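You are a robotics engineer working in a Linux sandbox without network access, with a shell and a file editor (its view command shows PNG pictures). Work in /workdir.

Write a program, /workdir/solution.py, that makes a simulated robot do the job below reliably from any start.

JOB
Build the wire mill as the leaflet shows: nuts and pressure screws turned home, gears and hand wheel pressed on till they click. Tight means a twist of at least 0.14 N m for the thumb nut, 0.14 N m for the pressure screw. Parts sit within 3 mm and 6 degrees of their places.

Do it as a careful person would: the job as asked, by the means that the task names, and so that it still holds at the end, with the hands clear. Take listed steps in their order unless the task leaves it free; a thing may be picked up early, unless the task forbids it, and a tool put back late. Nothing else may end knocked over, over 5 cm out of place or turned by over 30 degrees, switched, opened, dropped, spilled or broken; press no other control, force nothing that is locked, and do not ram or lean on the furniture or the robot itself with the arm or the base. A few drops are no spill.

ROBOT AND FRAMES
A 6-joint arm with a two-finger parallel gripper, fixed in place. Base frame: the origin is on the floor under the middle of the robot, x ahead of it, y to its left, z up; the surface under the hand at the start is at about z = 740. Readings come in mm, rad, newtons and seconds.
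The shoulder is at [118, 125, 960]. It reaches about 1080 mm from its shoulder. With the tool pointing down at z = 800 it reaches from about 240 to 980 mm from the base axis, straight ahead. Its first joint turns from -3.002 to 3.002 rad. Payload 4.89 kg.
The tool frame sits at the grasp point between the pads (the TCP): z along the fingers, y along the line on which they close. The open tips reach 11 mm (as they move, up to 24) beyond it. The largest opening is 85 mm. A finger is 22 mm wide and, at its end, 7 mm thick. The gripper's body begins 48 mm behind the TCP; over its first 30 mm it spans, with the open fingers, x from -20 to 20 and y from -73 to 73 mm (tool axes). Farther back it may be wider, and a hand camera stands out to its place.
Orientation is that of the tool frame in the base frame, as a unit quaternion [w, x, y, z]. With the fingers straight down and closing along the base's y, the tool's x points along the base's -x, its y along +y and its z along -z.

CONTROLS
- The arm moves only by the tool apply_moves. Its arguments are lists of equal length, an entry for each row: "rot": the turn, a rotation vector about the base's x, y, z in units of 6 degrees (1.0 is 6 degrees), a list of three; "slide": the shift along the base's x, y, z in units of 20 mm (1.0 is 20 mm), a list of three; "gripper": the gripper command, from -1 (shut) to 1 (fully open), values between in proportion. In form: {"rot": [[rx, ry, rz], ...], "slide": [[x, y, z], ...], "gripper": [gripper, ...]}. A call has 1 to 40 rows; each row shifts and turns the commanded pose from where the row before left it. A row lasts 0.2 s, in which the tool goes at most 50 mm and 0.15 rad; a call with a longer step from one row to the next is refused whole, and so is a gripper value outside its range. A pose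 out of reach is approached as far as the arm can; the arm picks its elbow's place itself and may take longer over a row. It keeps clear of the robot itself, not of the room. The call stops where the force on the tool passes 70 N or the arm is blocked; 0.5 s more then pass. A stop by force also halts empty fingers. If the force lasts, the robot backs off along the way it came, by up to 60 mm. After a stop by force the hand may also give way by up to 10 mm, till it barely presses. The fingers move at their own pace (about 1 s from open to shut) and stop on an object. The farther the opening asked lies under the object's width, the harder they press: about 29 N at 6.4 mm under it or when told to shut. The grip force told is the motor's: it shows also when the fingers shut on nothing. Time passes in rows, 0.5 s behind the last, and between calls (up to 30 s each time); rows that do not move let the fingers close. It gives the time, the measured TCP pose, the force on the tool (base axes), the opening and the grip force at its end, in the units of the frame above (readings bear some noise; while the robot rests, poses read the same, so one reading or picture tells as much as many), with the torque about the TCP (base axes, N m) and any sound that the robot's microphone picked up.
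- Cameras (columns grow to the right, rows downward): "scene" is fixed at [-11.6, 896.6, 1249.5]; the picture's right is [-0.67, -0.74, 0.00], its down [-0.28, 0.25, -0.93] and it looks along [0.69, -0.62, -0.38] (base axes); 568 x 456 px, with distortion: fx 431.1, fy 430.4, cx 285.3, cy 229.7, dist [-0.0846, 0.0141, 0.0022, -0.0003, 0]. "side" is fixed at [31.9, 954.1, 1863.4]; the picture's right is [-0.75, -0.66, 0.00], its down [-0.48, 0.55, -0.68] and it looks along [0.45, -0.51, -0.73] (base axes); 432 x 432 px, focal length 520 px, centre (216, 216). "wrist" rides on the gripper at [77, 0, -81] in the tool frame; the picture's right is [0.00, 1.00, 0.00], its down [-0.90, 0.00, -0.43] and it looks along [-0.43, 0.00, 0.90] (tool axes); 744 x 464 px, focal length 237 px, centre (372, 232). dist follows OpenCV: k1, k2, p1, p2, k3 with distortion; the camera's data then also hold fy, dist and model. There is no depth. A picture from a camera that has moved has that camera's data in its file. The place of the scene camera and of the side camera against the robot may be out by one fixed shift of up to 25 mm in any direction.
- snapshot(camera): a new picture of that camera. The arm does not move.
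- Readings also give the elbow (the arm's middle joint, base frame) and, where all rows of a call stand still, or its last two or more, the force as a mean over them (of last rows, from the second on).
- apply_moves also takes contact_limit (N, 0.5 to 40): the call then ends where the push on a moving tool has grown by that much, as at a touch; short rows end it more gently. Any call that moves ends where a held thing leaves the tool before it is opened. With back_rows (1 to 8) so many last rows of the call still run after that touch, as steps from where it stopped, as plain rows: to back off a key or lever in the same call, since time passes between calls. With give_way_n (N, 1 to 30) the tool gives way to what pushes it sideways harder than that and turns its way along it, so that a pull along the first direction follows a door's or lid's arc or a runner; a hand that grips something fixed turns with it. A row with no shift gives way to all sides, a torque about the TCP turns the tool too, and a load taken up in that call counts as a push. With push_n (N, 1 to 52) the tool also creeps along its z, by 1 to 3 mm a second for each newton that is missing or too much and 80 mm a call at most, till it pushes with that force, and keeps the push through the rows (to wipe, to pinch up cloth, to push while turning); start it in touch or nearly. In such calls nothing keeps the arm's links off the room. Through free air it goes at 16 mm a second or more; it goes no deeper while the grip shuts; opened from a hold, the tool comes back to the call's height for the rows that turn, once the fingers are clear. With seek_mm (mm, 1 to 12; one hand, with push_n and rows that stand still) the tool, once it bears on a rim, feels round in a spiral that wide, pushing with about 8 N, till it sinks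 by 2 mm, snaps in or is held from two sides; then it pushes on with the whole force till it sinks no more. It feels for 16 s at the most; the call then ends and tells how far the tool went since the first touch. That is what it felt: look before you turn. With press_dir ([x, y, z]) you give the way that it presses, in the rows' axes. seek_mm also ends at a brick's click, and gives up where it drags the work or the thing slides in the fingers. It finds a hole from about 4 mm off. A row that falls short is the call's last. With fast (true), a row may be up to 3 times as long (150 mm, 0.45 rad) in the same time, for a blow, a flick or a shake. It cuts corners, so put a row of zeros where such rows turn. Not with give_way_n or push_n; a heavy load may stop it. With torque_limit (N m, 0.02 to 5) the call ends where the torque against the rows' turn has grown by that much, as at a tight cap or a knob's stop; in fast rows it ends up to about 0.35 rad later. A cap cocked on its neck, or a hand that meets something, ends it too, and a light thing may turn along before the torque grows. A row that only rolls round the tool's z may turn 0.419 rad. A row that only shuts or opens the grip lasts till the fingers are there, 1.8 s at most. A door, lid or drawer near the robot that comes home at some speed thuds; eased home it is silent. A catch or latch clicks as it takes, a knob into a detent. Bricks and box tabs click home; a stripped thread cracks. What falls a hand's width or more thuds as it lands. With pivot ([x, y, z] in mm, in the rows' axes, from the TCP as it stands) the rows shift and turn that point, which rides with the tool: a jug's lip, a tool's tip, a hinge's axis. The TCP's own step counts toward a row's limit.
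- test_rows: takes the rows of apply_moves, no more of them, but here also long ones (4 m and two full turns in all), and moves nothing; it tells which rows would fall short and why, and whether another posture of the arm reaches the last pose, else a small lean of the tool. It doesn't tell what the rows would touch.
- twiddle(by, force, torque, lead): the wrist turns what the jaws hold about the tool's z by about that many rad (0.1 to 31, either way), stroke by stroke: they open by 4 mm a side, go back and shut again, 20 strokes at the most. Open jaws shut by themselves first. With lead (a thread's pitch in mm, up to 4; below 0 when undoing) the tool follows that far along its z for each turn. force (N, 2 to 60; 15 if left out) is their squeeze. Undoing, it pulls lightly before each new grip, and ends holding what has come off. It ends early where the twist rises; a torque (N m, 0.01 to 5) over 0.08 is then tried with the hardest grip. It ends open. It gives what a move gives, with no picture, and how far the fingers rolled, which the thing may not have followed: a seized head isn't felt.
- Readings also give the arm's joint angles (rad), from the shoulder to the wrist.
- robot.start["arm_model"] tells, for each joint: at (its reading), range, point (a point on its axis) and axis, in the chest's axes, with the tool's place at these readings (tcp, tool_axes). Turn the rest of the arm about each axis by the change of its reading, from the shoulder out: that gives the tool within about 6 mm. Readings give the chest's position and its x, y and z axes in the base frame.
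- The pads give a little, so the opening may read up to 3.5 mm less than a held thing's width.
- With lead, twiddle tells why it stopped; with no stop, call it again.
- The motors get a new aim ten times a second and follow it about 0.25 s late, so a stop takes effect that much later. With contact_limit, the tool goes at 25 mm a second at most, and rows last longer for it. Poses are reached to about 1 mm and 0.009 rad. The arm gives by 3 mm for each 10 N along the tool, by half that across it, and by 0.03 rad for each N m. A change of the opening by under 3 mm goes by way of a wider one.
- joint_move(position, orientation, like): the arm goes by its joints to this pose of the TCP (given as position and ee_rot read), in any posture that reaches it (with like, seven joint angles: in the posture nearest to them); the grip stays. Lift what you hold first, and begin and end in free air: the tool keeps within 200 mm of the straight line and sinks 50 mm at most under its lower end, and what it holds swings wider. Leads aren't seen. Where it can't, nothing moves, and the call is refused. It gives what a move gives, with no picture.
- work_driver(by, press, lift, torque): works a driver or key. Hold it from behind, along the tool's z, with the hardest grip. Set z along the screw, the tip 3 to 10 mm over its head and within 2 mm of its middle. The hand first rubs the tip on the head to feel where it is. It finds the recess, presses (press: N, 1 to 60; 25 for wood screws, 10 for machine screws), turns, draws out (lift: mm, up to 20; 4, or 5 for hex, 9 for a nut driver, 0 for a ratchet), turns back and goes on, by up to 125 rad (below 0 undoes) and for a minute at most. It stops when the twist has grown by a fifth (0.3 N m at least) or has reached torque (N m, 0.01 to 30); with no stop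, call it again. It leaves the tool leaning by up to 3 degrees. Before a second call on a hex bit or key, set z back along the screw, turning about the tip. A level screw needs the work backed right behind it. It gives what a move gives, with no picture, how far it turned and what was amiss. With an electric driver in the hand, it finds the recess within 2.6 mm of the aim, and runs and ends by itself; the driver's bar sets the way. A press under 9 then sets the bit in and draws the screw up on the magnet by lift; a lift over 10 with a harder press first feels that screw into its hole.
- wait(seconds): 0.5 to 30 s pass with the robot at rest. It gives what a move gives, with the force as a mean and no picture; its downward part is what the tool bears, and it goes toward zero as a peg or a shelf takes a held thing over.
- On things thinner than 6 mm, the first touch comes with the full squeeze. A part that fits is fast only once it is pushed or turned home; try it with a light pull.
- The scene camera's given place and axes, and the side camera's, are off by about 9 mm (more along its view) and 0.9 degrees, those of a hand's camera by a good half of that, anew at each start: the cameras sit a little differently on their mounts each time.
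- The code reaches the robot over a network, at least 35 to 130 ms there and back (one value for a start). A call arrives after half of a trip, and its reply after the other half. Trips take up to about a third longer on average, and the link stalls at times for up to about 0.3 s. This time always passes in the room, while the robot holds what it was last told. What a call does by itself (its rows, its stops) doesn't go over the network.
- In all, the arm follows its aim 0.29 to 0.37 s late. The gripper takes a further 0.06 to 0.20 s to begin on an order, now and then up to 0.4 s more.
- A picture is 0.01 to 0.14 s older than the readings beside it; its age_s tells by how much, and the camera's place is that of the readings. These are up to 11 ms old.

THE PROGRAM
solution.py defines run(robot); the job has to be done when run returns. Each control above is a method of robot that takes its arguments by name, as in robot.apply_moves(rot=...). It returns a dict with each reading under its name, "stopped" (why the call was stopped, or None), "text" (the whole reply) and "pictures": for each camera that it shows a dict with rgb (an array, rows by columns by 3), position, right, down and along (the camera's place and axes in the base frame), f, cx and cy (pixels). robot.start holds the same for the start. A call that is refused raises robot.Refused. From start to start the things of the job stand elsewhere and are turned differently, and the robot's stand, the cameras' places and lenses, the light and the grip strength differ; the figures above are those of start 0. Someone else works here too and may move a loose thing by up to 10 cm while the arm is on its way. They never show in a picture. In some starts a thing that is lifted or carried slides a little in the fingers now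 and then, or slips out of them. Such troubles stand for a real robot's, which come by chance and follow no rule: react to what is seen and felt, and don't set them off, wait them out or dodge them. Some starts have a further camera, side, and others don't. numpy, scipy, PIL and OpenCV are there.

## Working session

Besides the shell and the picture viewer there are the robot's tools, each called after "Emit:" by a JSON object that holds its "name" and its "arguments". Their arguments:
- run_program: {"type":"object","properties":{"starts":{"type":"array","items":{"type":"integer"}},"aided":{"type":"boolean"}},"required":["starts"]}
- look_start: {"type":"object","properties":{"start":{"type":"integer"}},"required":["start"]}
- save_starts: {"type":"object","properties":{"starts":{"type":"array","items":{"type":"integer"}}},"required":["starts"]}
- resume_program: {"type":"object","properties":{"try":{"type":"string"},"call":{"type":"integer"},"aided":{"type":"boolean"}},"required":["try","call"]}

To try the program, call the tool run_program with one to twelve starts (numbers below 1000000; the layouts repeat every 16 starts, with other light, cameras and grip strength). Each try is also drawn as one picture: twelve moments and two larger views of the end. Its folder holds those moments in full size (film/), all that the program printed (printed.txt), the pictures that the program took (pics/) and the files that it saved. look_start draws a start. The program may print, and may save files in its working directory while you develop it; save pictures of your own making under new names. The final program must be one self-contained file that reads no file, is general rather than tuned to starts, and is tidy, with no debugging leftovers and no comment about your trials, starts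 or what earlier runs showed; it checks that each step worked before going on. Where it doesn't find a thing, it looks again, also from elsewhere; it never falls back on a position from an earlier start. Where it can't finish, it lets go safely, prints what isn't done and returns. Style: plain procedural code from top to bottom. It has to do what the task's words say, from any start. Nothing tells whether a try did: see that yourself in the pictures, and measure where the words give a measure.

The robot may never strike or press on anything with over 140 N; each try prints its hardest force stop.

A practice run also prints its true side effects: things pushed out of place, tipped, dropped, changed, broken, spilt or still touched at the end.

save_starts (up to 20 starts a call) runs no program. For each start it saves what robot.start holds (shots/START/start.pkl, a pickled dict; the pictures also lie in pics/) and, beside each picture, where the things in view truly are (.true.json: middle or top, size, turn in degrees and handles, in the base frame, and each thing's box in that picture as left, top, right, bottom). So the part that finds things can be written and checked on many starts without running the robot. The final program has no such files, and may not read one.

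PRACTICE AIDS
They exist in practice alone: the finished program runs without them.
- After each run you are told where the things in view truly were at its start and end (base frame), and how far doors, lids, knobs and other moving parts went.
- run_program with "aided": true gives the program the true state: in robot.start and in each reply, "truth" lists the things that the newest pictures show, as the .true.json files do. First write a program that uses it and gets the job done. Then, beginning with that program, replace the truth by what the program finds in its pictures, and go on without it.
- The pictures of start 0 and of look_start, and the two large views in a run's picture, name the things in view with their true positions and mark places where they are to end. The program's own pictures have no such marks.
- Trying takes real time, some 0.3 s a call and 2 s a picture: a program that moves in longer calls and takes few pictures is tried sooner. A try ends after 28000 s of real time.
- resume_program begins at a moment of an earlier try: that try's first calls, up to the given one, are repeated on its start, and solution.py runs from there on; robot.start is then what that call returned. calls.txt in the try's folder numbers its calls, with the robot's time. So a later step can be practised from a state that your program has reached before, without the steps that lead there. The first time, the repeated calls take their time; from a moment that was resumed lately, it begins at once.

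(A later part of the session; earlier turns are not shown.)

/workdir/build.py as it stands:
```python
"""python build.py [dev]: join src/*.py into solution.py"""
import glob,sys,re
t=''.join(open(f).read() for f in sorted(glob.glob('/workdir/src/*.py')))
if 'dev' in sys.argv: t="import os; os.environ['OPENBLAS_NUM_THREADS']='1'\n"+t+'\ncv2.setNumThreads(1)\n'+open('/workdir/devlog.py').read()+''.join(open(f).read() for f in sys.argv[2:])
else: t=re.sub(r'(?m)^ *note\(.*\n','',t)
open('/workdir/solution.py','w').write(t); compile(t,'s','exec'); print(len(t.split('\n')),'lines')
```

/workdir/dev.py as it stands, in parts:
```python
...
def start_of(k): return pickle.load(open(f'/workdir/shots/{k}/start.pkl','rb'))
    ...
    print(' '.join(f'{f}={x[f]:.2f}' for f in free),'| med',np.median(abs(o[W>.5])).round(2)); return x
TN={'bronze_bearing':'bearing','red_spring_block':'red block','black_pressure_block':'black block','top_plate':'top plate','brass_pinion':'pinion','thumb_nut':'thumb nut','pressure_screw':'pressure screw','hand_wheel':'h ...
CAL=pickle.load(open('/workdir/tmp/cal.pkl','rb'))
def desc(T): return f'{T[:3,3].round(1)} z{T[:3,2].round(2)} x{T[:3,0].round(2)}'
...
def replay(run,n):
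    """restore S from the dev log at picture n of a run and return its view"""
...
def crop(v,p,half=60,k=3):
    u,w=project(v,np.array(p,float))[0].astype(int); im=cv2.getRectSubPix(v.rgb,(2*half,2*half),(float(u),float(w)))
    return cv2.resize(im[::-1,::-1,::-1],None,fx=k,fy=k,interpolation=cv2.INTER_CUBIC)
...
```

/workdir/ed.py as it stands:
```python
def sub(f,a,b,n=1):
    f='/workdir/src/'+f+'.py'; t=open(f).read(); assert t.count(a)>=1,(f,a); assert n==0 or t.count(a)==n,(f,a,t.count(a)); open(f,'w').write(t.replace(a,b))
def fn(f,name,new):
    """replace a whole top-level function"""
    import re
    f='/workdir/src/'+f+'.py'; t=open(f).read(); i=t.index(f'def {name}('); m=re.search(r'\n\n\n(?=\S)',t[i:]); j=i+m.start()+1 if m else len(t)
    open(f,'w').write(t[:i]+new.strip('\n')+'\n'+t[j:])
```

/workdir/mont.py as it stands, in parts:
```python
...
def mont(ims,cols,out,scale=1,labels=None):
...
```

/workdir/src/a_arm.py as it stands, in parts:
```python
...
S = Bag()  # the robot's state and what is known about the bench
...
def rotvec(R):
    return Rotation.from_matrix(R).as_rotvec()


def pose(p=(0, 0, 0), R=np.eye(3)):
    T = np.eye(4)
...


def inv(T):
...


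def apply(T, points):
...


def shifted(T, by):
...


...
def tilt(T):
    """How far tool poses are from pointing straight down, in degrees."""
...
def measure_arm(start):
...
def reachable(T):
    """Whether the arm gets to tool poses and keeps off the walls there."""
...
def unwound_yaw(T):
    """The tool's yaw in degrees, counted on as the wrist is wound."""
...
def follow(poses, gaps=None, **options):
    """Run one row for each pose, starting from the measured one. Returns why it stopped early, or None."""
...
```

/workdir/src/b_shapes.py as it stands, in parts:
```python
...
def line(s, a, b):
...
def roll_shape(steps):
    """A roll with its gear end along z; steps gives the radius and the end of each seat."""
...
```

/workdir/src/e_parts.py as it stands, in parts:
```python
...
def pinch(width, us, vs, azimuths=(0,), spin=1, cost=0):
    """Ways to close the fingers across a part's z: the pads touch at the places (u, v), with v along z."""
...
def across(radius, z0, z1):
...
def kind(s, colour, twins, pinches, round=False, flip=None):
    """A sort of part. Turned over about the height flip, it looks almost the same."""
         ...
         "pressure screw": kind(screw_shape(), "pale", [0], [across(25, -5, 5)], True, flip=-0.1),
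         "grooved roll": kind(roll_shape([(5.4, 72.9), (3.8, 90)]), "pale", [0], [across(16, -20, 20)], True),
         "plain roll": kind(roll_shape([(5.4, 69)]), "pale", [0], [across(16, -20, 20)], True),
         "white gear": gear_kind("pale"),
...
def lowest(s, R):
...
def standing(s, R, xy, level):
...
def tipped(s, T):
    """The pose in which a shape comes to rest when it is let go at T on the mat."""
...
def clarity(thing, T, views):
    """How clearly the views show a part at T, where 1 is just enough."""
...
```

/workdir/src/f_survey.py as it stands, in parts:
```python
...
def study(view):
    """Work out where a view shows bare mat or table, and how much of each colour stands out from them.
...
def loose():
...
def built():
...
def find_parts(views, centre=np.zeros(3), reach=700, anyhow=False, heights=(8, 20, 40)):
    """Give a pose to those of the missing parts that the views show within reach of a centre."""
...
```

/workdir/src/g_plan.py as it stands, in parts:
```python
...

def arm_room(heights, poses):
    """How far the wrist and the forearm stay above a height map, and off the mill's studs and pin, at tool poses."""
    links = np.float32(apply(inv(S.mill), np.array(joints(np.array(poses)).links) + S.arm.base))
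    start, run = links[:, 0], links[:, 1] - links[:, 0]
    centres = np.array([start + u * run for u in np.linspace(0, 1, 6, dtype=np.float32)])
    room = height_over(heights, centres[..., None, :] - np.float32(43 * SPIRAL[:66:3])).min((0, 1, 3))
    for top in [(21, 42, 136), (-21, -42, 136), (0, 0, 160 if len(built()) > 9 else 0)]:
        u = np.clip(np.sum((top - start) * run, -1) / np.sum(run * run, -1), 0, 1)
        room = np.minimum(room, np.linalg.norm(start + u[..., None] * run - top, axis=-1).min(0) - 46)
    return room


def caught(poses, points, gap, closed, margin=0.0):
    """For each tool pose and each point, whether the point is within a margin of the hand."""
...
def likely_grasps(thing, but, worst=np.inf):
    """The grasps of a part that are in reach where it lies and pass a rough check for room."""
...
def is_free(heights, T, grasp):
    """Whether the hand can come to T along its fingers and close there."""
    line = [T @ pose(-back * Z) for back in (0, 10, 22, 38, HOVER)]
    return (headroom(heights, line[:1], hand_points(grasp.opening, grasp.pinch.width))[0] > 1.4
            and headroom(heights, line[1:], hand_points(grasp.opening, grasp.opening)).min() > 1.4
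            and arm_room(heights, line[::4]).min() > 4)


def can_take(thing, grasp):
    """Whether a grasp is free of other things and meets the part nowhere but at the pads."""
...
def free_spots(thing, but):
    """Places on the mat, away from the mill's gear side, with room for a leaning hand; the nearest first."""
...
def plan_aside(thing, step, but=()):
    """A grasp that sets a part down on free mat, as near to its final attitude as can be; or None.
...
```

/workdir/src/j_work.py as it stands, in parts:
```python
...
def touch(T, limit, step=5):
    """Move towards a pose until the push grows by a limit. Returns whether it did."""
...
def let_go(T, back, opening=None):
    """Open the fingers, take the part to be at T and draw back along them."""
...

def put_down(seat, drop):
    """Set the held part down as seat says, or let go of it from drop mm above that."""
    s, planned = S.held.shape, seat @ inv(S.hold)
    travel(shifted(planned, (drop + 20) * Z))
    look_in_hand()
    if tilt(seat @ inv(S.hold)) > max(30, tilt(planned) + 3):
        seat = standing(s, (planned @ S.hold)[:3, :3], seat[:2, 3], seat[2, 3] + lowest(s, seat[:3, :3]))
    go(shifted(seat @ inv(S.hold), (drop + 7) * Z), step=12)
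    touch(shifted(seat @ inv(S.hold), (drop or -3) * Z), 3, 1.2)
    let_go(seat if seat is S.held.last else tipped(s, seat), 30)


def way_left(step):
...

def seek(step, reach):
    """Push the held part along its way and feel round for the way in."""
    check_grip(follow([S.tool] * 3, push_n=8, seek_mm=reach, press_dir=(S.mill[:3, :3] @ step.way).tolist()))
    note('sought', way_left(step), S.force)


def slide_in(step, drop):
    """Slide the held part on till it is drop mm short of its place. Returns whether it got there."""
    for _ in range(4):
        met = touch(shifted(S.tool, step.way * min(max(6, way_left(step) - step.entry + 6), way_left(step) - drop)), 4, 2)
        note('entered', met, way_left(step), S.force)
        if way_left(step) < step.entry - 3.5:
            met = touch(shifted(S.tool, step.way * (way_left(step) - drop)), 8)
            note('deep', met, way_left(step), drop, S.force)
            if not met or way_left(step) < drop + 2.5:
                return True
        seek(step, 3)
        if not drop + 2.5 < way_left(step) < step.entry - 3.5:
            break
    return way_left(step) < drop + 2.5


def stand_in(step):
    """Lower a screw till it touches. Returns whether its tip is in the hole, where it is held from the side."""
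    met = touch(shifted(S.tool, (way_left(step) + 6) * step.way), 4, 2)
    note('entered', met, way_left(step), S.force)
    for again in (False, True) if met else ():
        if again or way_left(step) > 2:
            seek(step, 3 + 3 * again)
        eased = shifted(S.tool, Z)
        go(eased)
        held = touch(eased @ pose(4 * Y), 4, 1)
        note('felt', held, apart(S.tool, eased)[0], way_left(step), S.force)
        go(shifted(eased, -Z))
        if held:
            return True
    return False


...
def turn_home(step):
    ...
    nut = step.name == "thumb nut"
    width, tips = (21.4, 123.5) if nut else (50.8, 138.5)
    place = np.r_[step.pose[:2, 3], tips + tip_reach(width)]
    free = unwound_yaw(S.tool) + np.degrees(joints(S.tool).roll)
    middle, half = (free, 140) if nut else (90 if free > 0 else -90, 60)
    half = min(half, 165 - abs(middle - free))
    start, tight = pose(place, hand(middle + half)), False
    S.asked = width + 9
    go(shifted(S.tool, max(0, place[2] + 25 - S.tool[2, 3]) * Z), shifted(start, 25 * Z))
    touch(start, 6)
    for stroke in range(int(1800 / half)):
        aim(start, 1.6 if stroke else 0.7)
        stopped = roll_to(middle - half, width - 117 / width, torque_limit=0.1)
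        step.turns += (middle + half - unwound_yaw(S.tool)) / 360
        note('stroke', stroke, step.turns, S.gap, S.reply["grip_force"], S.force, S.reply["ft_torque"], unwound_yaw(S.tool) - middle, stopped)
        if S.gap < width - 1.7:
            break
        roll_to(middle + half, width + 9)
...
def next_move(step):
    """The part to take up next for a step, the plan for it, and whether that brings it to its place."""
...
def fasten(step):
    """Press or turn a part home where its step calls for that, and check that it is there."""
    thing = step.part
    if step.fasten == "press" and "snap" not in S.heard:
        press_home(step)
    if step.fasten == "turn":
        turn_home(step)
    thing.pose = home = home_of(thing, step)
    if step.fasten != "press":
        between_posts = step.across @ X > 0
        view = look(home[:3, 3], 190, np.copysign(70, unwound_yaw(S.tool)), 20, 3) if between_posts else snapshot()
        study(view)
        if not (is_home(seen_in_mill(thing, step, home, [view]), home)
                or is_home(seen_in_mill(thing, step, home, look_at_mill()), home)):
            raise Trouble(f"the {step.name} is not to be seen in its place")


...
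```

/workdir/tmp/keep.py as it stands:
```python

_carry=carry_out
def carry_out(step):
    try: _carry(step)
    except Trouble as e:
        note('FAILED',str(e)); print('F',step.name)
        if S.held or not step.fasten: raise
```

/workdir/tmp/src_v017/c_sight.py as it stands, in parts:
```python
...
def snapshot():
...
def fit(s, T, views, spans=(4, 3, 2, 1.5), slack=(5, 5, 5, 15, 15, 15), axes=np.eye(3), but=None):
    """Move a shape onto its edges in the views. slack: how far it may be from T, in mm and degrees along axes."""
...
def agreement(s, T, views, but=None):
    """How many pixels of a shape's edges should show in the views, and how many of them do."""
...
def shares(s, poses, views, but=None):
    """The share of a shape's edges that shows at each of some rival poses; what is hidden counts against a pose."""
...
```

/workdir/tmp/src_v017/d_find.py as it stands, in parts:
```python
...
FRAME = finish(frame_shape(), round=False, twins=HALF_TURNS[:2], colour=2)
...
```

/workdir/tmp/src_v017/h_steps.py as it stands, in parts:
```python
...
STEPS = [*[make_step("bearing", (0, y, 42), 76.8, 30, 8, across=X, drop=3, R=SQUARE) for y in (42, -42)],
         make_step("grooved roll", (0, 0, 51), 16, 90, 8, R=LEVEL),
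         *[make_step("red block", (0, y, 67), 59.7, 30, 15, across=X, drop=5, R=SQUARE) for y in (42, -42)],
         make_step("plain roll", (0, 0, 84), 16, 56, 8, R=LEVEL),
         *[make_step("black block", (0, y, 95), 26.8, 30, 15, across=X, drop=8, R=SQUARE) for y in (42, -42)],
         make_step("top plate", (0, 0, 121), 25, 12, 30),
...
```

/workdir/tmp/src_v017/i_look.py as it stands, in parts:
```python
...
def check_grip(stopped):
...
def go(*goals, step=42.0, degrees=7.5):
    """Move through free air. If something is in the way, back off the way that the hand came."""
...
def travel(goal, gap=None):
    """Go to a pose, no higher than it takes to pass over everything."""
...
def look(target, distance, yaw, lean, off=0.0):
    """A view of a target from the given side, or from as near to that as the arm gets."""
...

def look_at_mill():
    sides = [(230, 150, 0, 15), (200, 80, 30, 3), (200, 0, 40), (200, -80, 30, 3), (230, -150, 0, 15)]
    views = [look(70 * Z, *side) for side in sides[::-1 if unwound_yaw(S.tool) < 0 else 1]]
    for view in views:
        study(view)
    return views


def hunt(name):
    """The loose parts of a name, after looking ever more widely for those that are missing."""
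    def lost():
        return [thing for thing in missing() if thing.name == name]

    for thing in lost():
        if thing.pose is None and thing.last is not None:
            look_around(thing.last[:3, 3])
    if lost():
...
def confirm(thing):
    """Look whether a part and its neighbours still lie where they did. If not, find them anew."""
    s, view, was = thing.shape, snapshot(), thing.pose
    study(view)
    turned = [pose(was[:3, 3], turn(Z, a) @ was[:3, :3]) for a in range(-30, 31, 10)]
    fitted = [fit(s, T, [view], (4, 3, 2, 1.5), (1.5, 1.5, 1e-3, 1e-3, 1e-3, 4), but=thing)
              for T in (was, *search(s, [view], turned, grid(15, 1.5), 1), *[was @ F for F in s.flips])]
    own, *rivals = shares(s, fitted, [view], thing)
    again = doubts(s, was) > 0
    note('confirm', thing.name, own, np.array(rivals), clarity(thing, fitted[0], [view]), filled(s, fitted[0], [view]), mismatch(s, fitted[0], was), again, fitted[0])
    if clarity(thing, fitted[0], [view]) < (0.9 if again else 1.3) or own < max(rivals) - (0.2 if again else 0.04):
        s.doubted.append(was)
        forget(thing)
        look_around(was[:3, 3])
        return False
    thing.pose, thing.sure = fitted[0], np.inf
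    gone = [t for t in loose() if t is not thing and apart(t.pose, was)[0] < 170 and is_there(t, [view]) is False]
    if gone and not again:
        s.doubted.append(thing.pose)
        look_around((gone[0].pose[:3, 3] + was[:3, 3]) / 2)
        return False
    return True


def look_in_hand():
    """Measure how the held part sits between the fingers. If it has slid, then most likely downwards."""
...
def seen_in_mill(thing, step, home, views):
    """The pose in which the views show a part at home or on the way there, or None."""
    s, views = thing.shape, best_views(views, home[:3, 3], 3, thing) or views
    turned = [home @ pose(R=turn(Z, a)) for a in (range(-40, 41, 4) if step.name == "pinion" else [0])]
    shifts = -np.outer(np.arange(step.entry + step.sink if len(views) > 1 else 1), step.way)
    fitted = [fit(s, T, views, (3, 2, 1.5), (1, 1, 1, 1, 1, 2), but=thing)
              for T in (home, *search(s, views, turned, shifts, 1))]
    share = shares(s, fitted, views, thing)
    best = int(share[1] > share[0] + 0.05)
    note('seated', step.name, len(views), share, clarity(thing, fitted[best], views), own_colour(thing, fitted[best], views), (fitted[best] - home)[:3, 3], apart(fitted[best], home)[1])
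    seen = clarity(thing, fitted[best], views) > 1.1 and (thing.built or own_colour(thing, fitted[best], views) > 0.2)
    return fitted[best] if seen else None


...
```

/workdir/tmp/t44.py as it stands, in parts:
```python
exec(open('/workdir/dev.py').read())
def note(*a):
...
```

```bash
cd /workdir; cp -r src tmp/src_v018; cat > tmp/e1.py <<'E'
from ed import *
sub('e_parts.py','''[across(16, -20, 20)], True),
         "plain roll": kind(roll_shape([(5.4, 69)]), "pale", [0], [across(16, -20, 20)], True),''','''[across(16, -20, 20)], True, flip=0),
         "plain roll": kind(roll_shape([(5.4, 69)]), "pale", [0], [across(16, -20, 20)], True, flip=0),''')
sub('i_look.py','clarity(thing, fitted[best], views) > 1.1 and','clarity(thing, fitted[best], views) > 1.5 and')
fn('i_look.py','look_at_mill','''def look_at_mill():
    """Views of the mill from all round. If it has been pushed, the origin is moved along with it."""
    sides = [(230, 150, 0, 15), (200, 80, 30, 3), (200, 0, 40), (200, -80, 30, 3), (230, -150, 0, 15)]
    views = [look(70 * Z, *side) for side in sides[::-1 if unwound_yaw(S.tool) < 0 else 1]]
    T = fit(FRAME, np.eye(4), views, (10, 8, 6, 4, 3, 2, 1.5), (8, 8, 1e-3, 1e-3, 1e-3, 5), but=S.things[0])
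    still, moved = shares(FRAME, [np.eye(4), T], views, S.things[0])
    note('mill at', still, moved, T)
    if moved > still + 0.04:
        S.mill, S.tool = S.mill @ T, inv(T) @ S.tool
        for thing in S.things:
            if thing.pose is not None and not thing.built:
                thing.pose = inv(T) @ thing.pose
    for view in views:
        study(view)
    return views
''')
fn('j_work.py','put_down','''def put_down(seat, drop):
    """Set the held part down as seat says, or let go of it from drop mm above that."""
    s, planned = S.held.shape, seat @ S.grasp.G
    travel(shifted(planned, (drop + 20) * Z))
    look_in_hand()
    if tilt(seat @ inv(S.hold)) > max(30, tilt(planned) + 3) or not reachable(seat @ inv(S.hold)):
        seat = standing(s, (planned @ S.hold)[:3, :3], seat[:2, 3], seat[2, 3] + lowest(s, seat[:3, :3]))
    go(shifted(seat @ inv(S.hold), (drop + 7) * Z), step=12)
    touch(shifted(seat @ inv(S.hold), (drop or -3) * Z), 3, 1.2)
    let_go(seat if seat is S.held.last else tipped(s, seat), 30)
''')
fn('j_work.py','seek','''def seek(step, reach):
    """Push the held part along its way. If it does not go on, feel round for the way in, reach mm wide."""
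    push, left = {"push_n": 8, "press_dir": (S.mill[:3, :3] @ step.way).tolist()}, way_left(step)
    check_grip(follow([S.tool] * 8, **push))
    note('pressed', left, way_left(step), S.force)
    if reach and way_left(step) > left - 2:
        check_grip(follow([S.tool] * 3, seek_mm=reach, **push))
        note('sought', way_left(step), S.force)
''')
sub('j_work.py','''        met = touch(shifted(S.tool, step.way * min(max(6, way_left(step) - step.entry + 6), way_left(step) - drop)), 4, 2)
''','''        first = min(max(6, way_left(step) - step.entry + 6), way_left(step) - drop)
        met = touch(shifted(S.tool, step.way * first), 4, 2)
''')
sub('j_work.py','''    for again in (False, True) if met else ():
        if again or way_left(step) > 2:
            seek(step, 3 + 3 * again)
''','''    for reach in (0, 3, 6) if met else ():
        if reach or way_left(step) > 2:
            seek(step, reach)
''')
sub('j_work.py','''    go(shifted(S.tool, max(0, place[2] + 25 - S.tool[2, 3]) * Z), shifted(start, 25 * Z))
''','''    above = shifted(S.tool, max(0, place[2] + 35 - S.tool[2, 3]) * Z)
    go(above, above, shifted(start, 35 * Z), shifted(start, 25 * Z))
''')
E
PYTHONPATH=. python tmp/e1.py; cat ed.py; cat > tmp/t52.py <<'E'
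exec(open('/workdir/dev.py').read())
def note(*a): print('   ',*[desc(x) if isinstance(x,np.ndarray) and x.shape==(4,4) else (round(x,2) if isinstance(x,float) else x) for x in a])
# mill re-measuring on pushed and unpushed mills
for run,ns in [('018_start51',range(315,320)),('018_start42',range(79,84)),('018_start43',range(44,49)),('018_start49',range(55,60)),('018_start46',range(131,136)),('018_start44',range(25,30)),('018_start44',range(102,107))]:
    views=[replay(run,n) for n in ns]; t=time.time()
    T = fit(FRAME, np.eye(4), views, (10, 8, 6, 4, 3, 2, 1.5), (8, 8, 1e-3, 1e-3, 1e-3, 5), but=S.things[0])
    print(run,shares(FRAME, [np.eye(4), T], views, S.things[0]),T[:3,3],np.degrees(rotvec(T[:3,:3]))[2].round(1),round(time.time()-t,1))
for run,ns,name in [('018_start43',range(37,40),'plain roll'),('018_start46',range(28,33),'grooved roll')]:
    views=[replay(run,n) for n in ns]
    for v in views: study(v)
    for t in S.things:
        if t.name==name: t.pose=None;t.built=False;t.last=np.eye(4)
    find_parts(views,reach=260); print([(apply(inv(S.mill),t['centre']),t['tilt']) for t in S.truth if t['name']==name])
E
python tmp/t52.py
```

```text
def sub(f,a,b,n=1):
    f='/workdir/src/'+f+'.py'; t=open(f).read(); assert t.count(a)>=1,(f,a); assert n==0 or t.count(a)==n,(f,a,t.count(a)); open(f,'w').write(t.replace(a,b))
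def fn(f,name,new):
    """replace a whole top-level function"""
    import re
    f='/workdir/src/'+f+'.py'; t=open(f).read(); i=t.index(f'def {name}('); m=re.search(r'\n\n\n(?=\S)',t[i:]); j=i+m.start()+1 if m else len(t)
    open(f,'w').write(t[:i]+new.strip('\n')+'\n'+t[j:])
018_start51 [0.2  0.51] [-6.87  4.85 -0.  ] 4.7 0.9
018_start42 [0.35 0.63] [-2.15  1.21 -0.  ] 2.6 0.9
018_start43 [0.62 0.62] [-0.21  0.23  0.  ] 0.1 0.8
018_start49 [0.6  0.61] [-0.   0.2 -0. ] 0.1 0.8
018_start46 [0.62 0.64] [-0.35 -0.06 -0.  ] -0.2 0.8
018_start44 [0.64 0.65] [-0.09 -0.    0.  ] 0.1 0.9
018_start44 [0.58 0.68] [-0.65 -0.26  0.  ] 0.0 1.1
    find plain roll 0.58 0 0.79436344 [-59.4 226.5  22.1] z[ 0.01 -0.97 -0.25] x[-1.   -0.01 -0.03]
[(array([-59.74, 218.79,  21.23]), 105)]
    find grooved roll 0.42 0 0.8339881 [-23.8 119.8  15.9] z[ 0.58  0.82 -0.  ] x[ 0.1  -0.07  0.99]
    find grooved roll 0.13 1.39 0.5840329 [-41.7  65.2  15.9] z[-0.08 -1.   -0.  ] x[ 0.21 -0.02  0.98]
    find grooved roll 0.01 1.39 0.44109288 [-51.   67.8   4. ] z[0.55 0.84 0.  ] x[-0.7   0.46 -0.55]
[(array([-33.14, 104.84,  15.97]), 90)]Traceback (most recent call last):
  File "/workdir/tmp/e1.py", line 2, in <module>
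    sub('e_parts.py','''[across(16, -20, 20)], True),
    ~~~^^^^^^^^^^^^^^^^^^^^^^^^^^^^^^^^^^^^^^^^^^^^^^
             "plain roll": kind(roll_shape([(5.4, 69)]), "pale", [0], [across(16, -20, 20)], True),''','''[across(16, -20, 20)], True, flip=0),
             ^^^^^^^^^^^^^^^^^^^^^^^^^^^^^^^^^^^^^^^^^^^^^^^^^^^^^^^^^^^^^^^^^^^^^^^^^^^^^^^^^^^^^^^^^^^^^^^^^^^^^^^^^^^^^^^^^^^^^^^^^^^^^^^^^^
             "plain roll": kind(roll_shape([(5.4, 69)]), "pale", [0], [across(16, -20, 20)], True, flip=0),''')
             ^^^^^^^^^^^^^^^^^^^^^^^^^^^^^^^^^^^^^^^^^^^^^^^^^^^^^^^^^^^^^^^^^^^^^^^^^^^^^^^^^^^^^^^^^^^^^^^^^^
  File "/workdir/ed.py", line 2, in sub
    f='/workdir/src/'+f+'.py'; t=open(f).read(); assert t.count(a)>=1,(f,a); assert n==0 or t.count(a)==n,(f,a,t.count(a)); open(f,'w').write(t.replace(a,b))
                                 ~~~~^^^
FileNotFoundError: [Errno 2] No such file or directory: '/workdir/src/e_parts.py.py'
```

```bash
cd /workdir; sed -i "s/\.py'/'/" tmp/e1.py; PYTHONPATH=. python tmp/e1.py; python tmp/t52.py | tail -6
```

```text
018_start44 [0.64 0.65] [-0.09 -0.    0.  ] 0.1 0.6
018_start44 [0.58 0.68] [-0.65 -0.26  0.  ] 0.0 0.8
    find plain roll 0.58 0 0.79436344 [-59.4 226.5  22.1] z[ 0.01 -0.97 -0.25] x[-1.   -0.01 -0.03]
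[(array([-59.74, 218.79,  21.23]), 105)]
    find grooved roll 0.5 0 0.8339881 [-23.8 119.9  15.8] z[-0.58 -0.82  0.  ] x[ 0.14 -0.1   0.99]
[(array([-33.14, 104.84,  15.97]), 90)]
```

```bash
cd /workdir; cat > tmp/t53.py <<'E'
exec(open('/workdir/dev.py').read())
ims=[]
for n in (79,101):
    v=replay('018_start51',n); print(n,desc(S.tool),S.gap); ims.append(v.rgb[::-1,::-1,::-1].copy())
for n in (57,58,59):
    v=replay('018_start51',n); ims.append(crop(v,(-40,-26,19),60,4))
mont(ims,2,'/workdir/tmp/m.png')
E
python tmp/t53.py; awk -F'[# ]' '$2>=395 && $2<=401' runs/018_start51/replies.txt | cut -c1-230
```

```text
79 [-61.2 -24.3  97.1] z[ 0.22 -0.01 -0.97] x[ 0.97 -0.08  0.22] 29.6
101 [-62.4 -30.   95.2] z[ 0.23  0.05 -0.97] x[-0.97 -0.11 -0.23] 29.3
#396 720.9 apply_moves 23  p[-62.4,-30.0,95.2] F[-0.3,0.3,-0.3] T[0.02,0.02,0.01] gap 29.3 0.0 
#398 722.6 apply_moves 3  p[-52.4,-26.8,52.8] F[-0.2,0.3,0.3] T[0.01,-0.03,-0.01] gap 29.3 0.2 
#399 724.2 apply_moves 4 {'contact_limit': 5} p[-49.3,-28.2,44.9] F[-0.6,-0.4,0.2] T[0.01,-0.04,0.03] gap 29.3 0.1 stopped in row 4: the force on the tool changed by as much as was asked; the commanded pose now lies on the row's l
#400 725.8 apply_moves 4  p[-63.3,-32.7,95.6] F[-0.4,-0.2,-0.1] T[-0.02,-0.02,-0.02] gap 29.3 0.1 
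#401 729.0 apply_moves 12  p[-22.0,12.5,196.0] F[0.5,-0.0,0.9] T[-0.0,-0.02,-0.02] gap 85.5 0.2 
```

View /workdir/tmp/m.png

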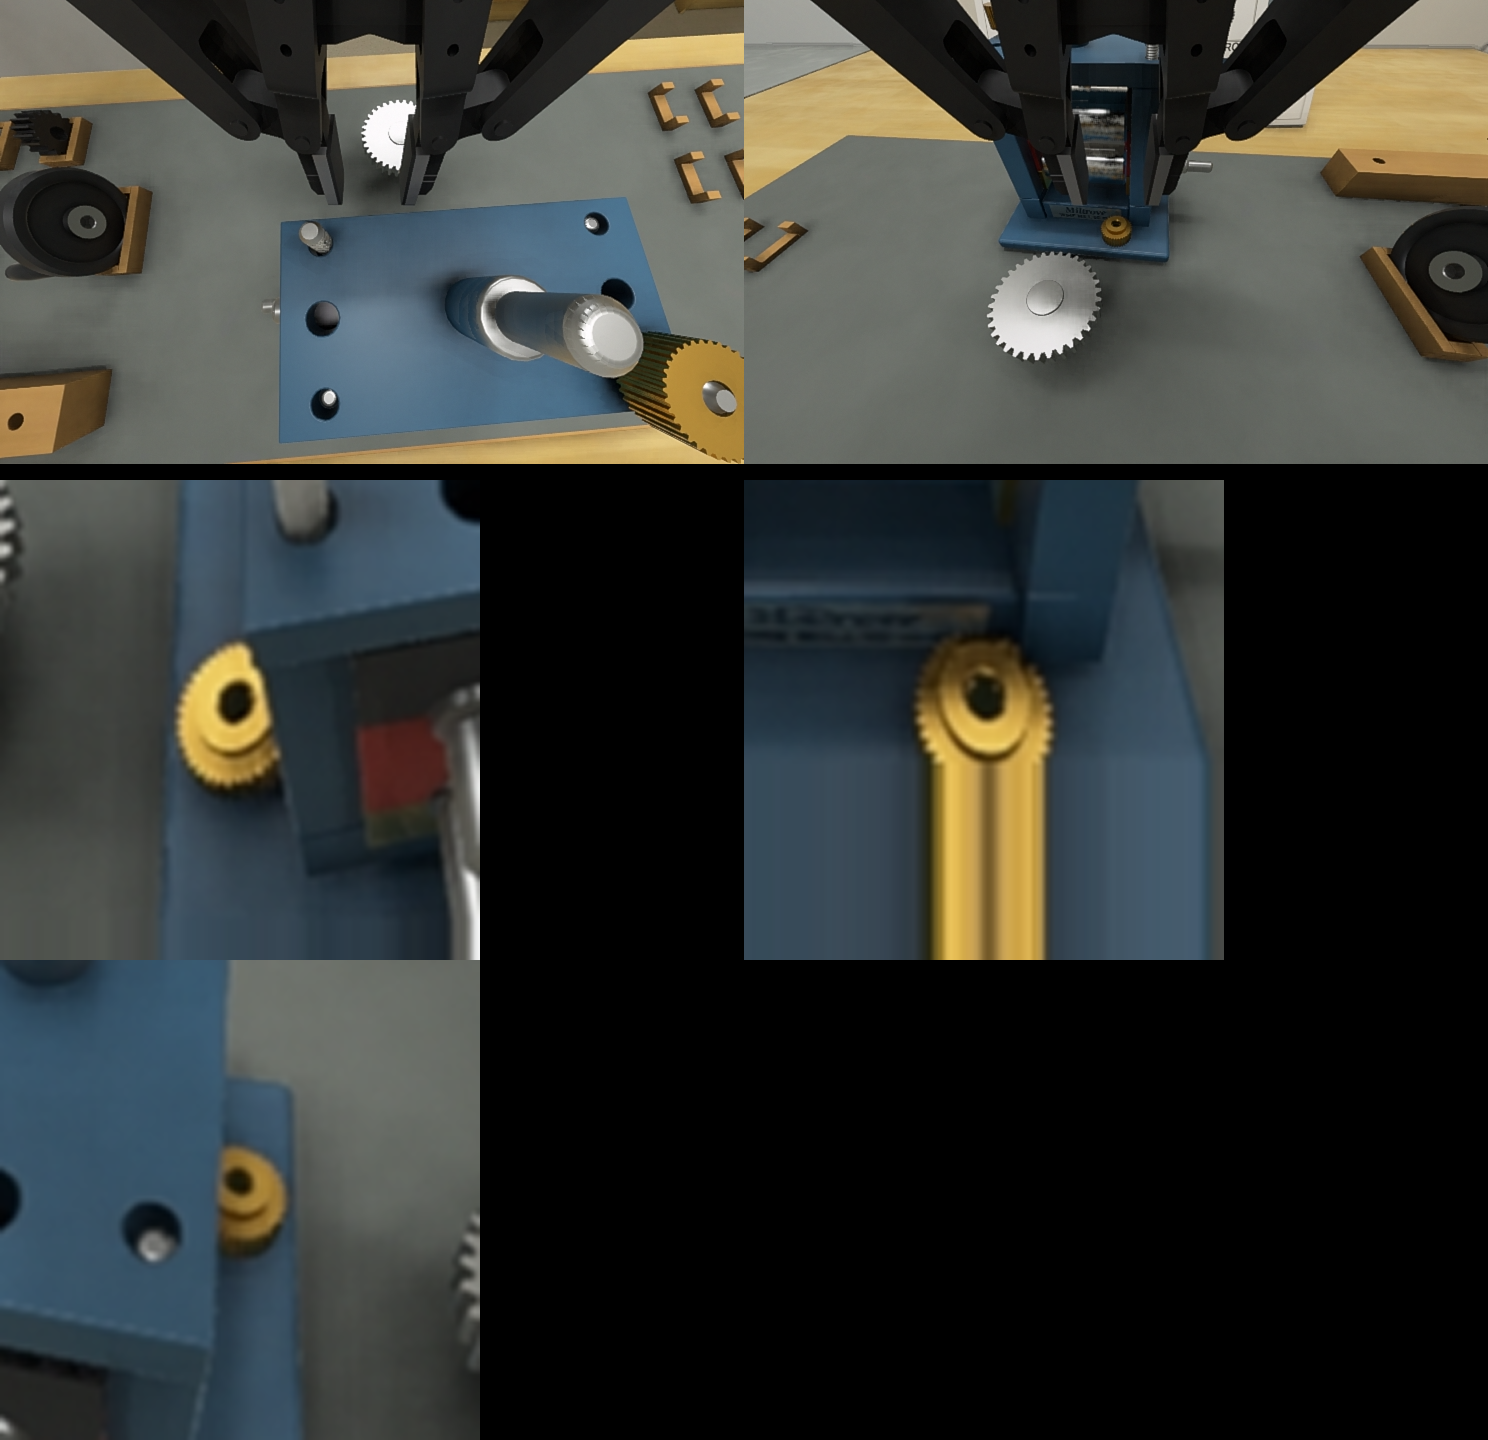

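```bash
cd /workdir; cat > tmp/e1.py <<'E'
from ed import *
sub('i_look','''    s, view, was = thing.shape, snapshot(), thing.pose
    study(view)
''','''    s, view, was = thing.shape, snapshot(), thing.pose
    if agreement(s, was, [view], thing)[0] < 40:  # the mill hides it
        return True
    study(view)
''')
sub('g_plan','''def arm_room(heights, poses):''','''def spikes():
    """The tops of the mill's studs and of the top plate's pin, which are too thin for a height map."""
    return np.array([(21, 42, 136), (-21, -42, 136), (0, 0, 160 if len(built()) > 9 else 0)])


def arm_room(heights, poses):''')
sub('g_plan','''    """How far the wrist and the forearm stay above a height map, and off the mill's studs and pin, at tool poses."""''','''    """How far the wrist and the forearm stay above a height map and off the spikes, at tool poses."""''')
sub('g_plan','''for top in [(21, 42, 136), (-21, -42, 136), (0, 0, 160 if len(built()) > 9 else 0)]:''','''for top in spikes():''')
sub('g_plan','''            and arm_room(heights, line[::4]).min() > 4)''','''            and arm_room(heights, line[::4]).min() > 4
            and not caught(line, spikes(), grasp.opening, grasp.pinch.width, 6).any())''')
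E
PYTHONPATH=. python tmp/e1.py; cat tmp/t31.py | head -30; cat > tmp/t54.py <<'E'
exec(open('/workdir/dev.py').read())
measure_arm(start_of(51%16))
v=replay('018_start51',101); th=[t for t in S.things if t.name=='thumb nut' and not t.built][0]
print(desc(th.pose)); T=S.tool@pose(58*Z)
print(caught([T@pose(-b*Z) for b in (0,6,10)],spikes(),29,22,3), len(built()))
t=time.time(); p=plan_aside(th,STEPS[10]); print(time.time()-t, p and (desc(th.pose@p.G),p.opening,p.cost,desc(p.seat)))
E
python tmp/t54.py
```

```text
exec(open('/workdir/dev.py').read())
def hunt(name): return [t for t in loose() if t.name==name]
for k in map(int,sys.argv[1:]):
    world(k); measure_arm(start_of(k)); S.tool=pose((0,0,200),hand(0)); out=[]; t0=time.time()
    for st in STEPS:
        msg=st.name[:9]; p=None
        for rep in range(6):
            try: th,p,direct=next_move(st)
            except Trouble as e: msg+=' BLOCKED '+str([desc(t.pose) for t in hunt(st.name)]); p=None; th=hunt(st.name)[0]; break
            if direct: break
            new=tipped(th.shape,p.seat)
            msg+=f' [{th.name[:9]} w{p.pinch.width:.0f} {tilt(th.pose@p.G):.0f}>{tilt(p.seat@p.G):.0f} up{th.pose[2,2]:.2f}>{p.seat[2,2]:.2f}>{new[2,2]:.2f} d{p.drop:.1f} c{p.cost:.1f}]'; th.pose=new
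        else: msg+=' LOOP'; p=None
        if p: msg+=f' w{p.pinch.width:.0f}/{p.opening:.0f} {tilt(th.pose@p.G):.0f}>{tilt(p.seat@p.G):.0f} c{p.cost:.1f}'+(f' d{p.drop}' if p.drop else '')
        if not p or '[' in msg or p.cost>4 or tilt(th.pose@p.G)>40 : out.append(msg)
        th.pose=st.pose; th.built=True
    print(k,f'{time.time()-t0:.0f}s','\n    '.join(out),flush=True)
[-39.9 -25.8  18.8] z[-0.03  0.02 -1.  ] x[ 0.6  -0.8  -0.04]
[[False  True False]
 [False  True False]
 [False False False]] 11
1.710113286972046 None
```

```bash
cd /workdir; cat >> tmp/t54.py <<'E'
def hunt(name): return [t for t in loose() if t.name==name]
f=likely_grasps(th,()); print(len(f)); ok=[g for g in f if can_take(th,g)]; print(len(ok))
for g in sorted(ok,key=lambda g:g.cost)[:5]: print(desc(th.pose@g.G),g.cost,g.opening)
print(len(free_spots(th,())))
try:
    a,p,d=next_move(STEPS[10]); print(a.name,d,desc(a.pose@p.G))
except Trouble as e: print(e)
E
python tmp/t54.py
```

```text
[-39.9 -25.8  18.8] z[-0.03  0.02 -1.  ] x[ 0.6  -0.8  -0.04]
[[False  True False]
 [False  True False]
 [False False False]] 11
1.7353250980377197 None
7
0
10
there is no way to grasp the thumb nut
```

```bash
cd /workdir; (python tmp/t31.py 0 1 2 3 4 5 6 7 > tmp/o1.txt 2>&1 &  python tmp/t31.py 8 9 10 11 12 13 14 15 > tmp/o2.txt 2>&1; wait); cat tmp/o1.txt tmp/o2.txt | grep -cE 'BLOCKED|LOOP|Error'; cat tmp/o1.txt | cut -c1-170 | head -12; python build.py dev tmp/keep.py; tail -3 solution.py
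```

```text
0
0 42s bearing [bearing w23 11>23 up0.84>1.00>1.00 d0.0 c2.1] w23/38 0>0 c1.5 d2.5
    thumb nut [thumb nut w22 38>31 up0.00>0.93>1.00 d0.9 c2.7] w22/37 0>0 c1.2
    black gea w32/50 38>38 c4.1 d10.0
1 34s black gea w32/50 38>38 c4.1 d10.0
2 41s black gea w32/50 38>38 c4.2 d10.0
3 37s black gea w32/50 38>38 c4.1 d10.0
4 47s bearing [bearing w34 28>0 up0.88>1.00>1.00 d0.0 c3.6] w23/38 0>0 c1.4 d2.5
    red block [red block w34 30>38 up0.00>0.93>1.00 d0.0 c2.0] w23/38 0>0 c1.6 d2.5
    black gea w32/50 38>38 c4.1 d10.0
    pinion [pinion w30 30>53 up-0.22>0.93>1.00 d2.4 c4.9] w56/74 0>0 c1.6
5 56s bearing [bearing w34 0>0 up1.00>1.00>1.00 d0.0 c1.1] w23/38 0>0 c1.5 d2.5
    red block [red block w34 30>38 up0.00>-0.93>-1.00 d0.0 c2.0] w23/38 0>0 c1.5 d2.5
2132 lines
    except Trouble as e:
        note('FAILED',str(e)); print('F',step.name)
        if S.held or not step.fasten: raise
```

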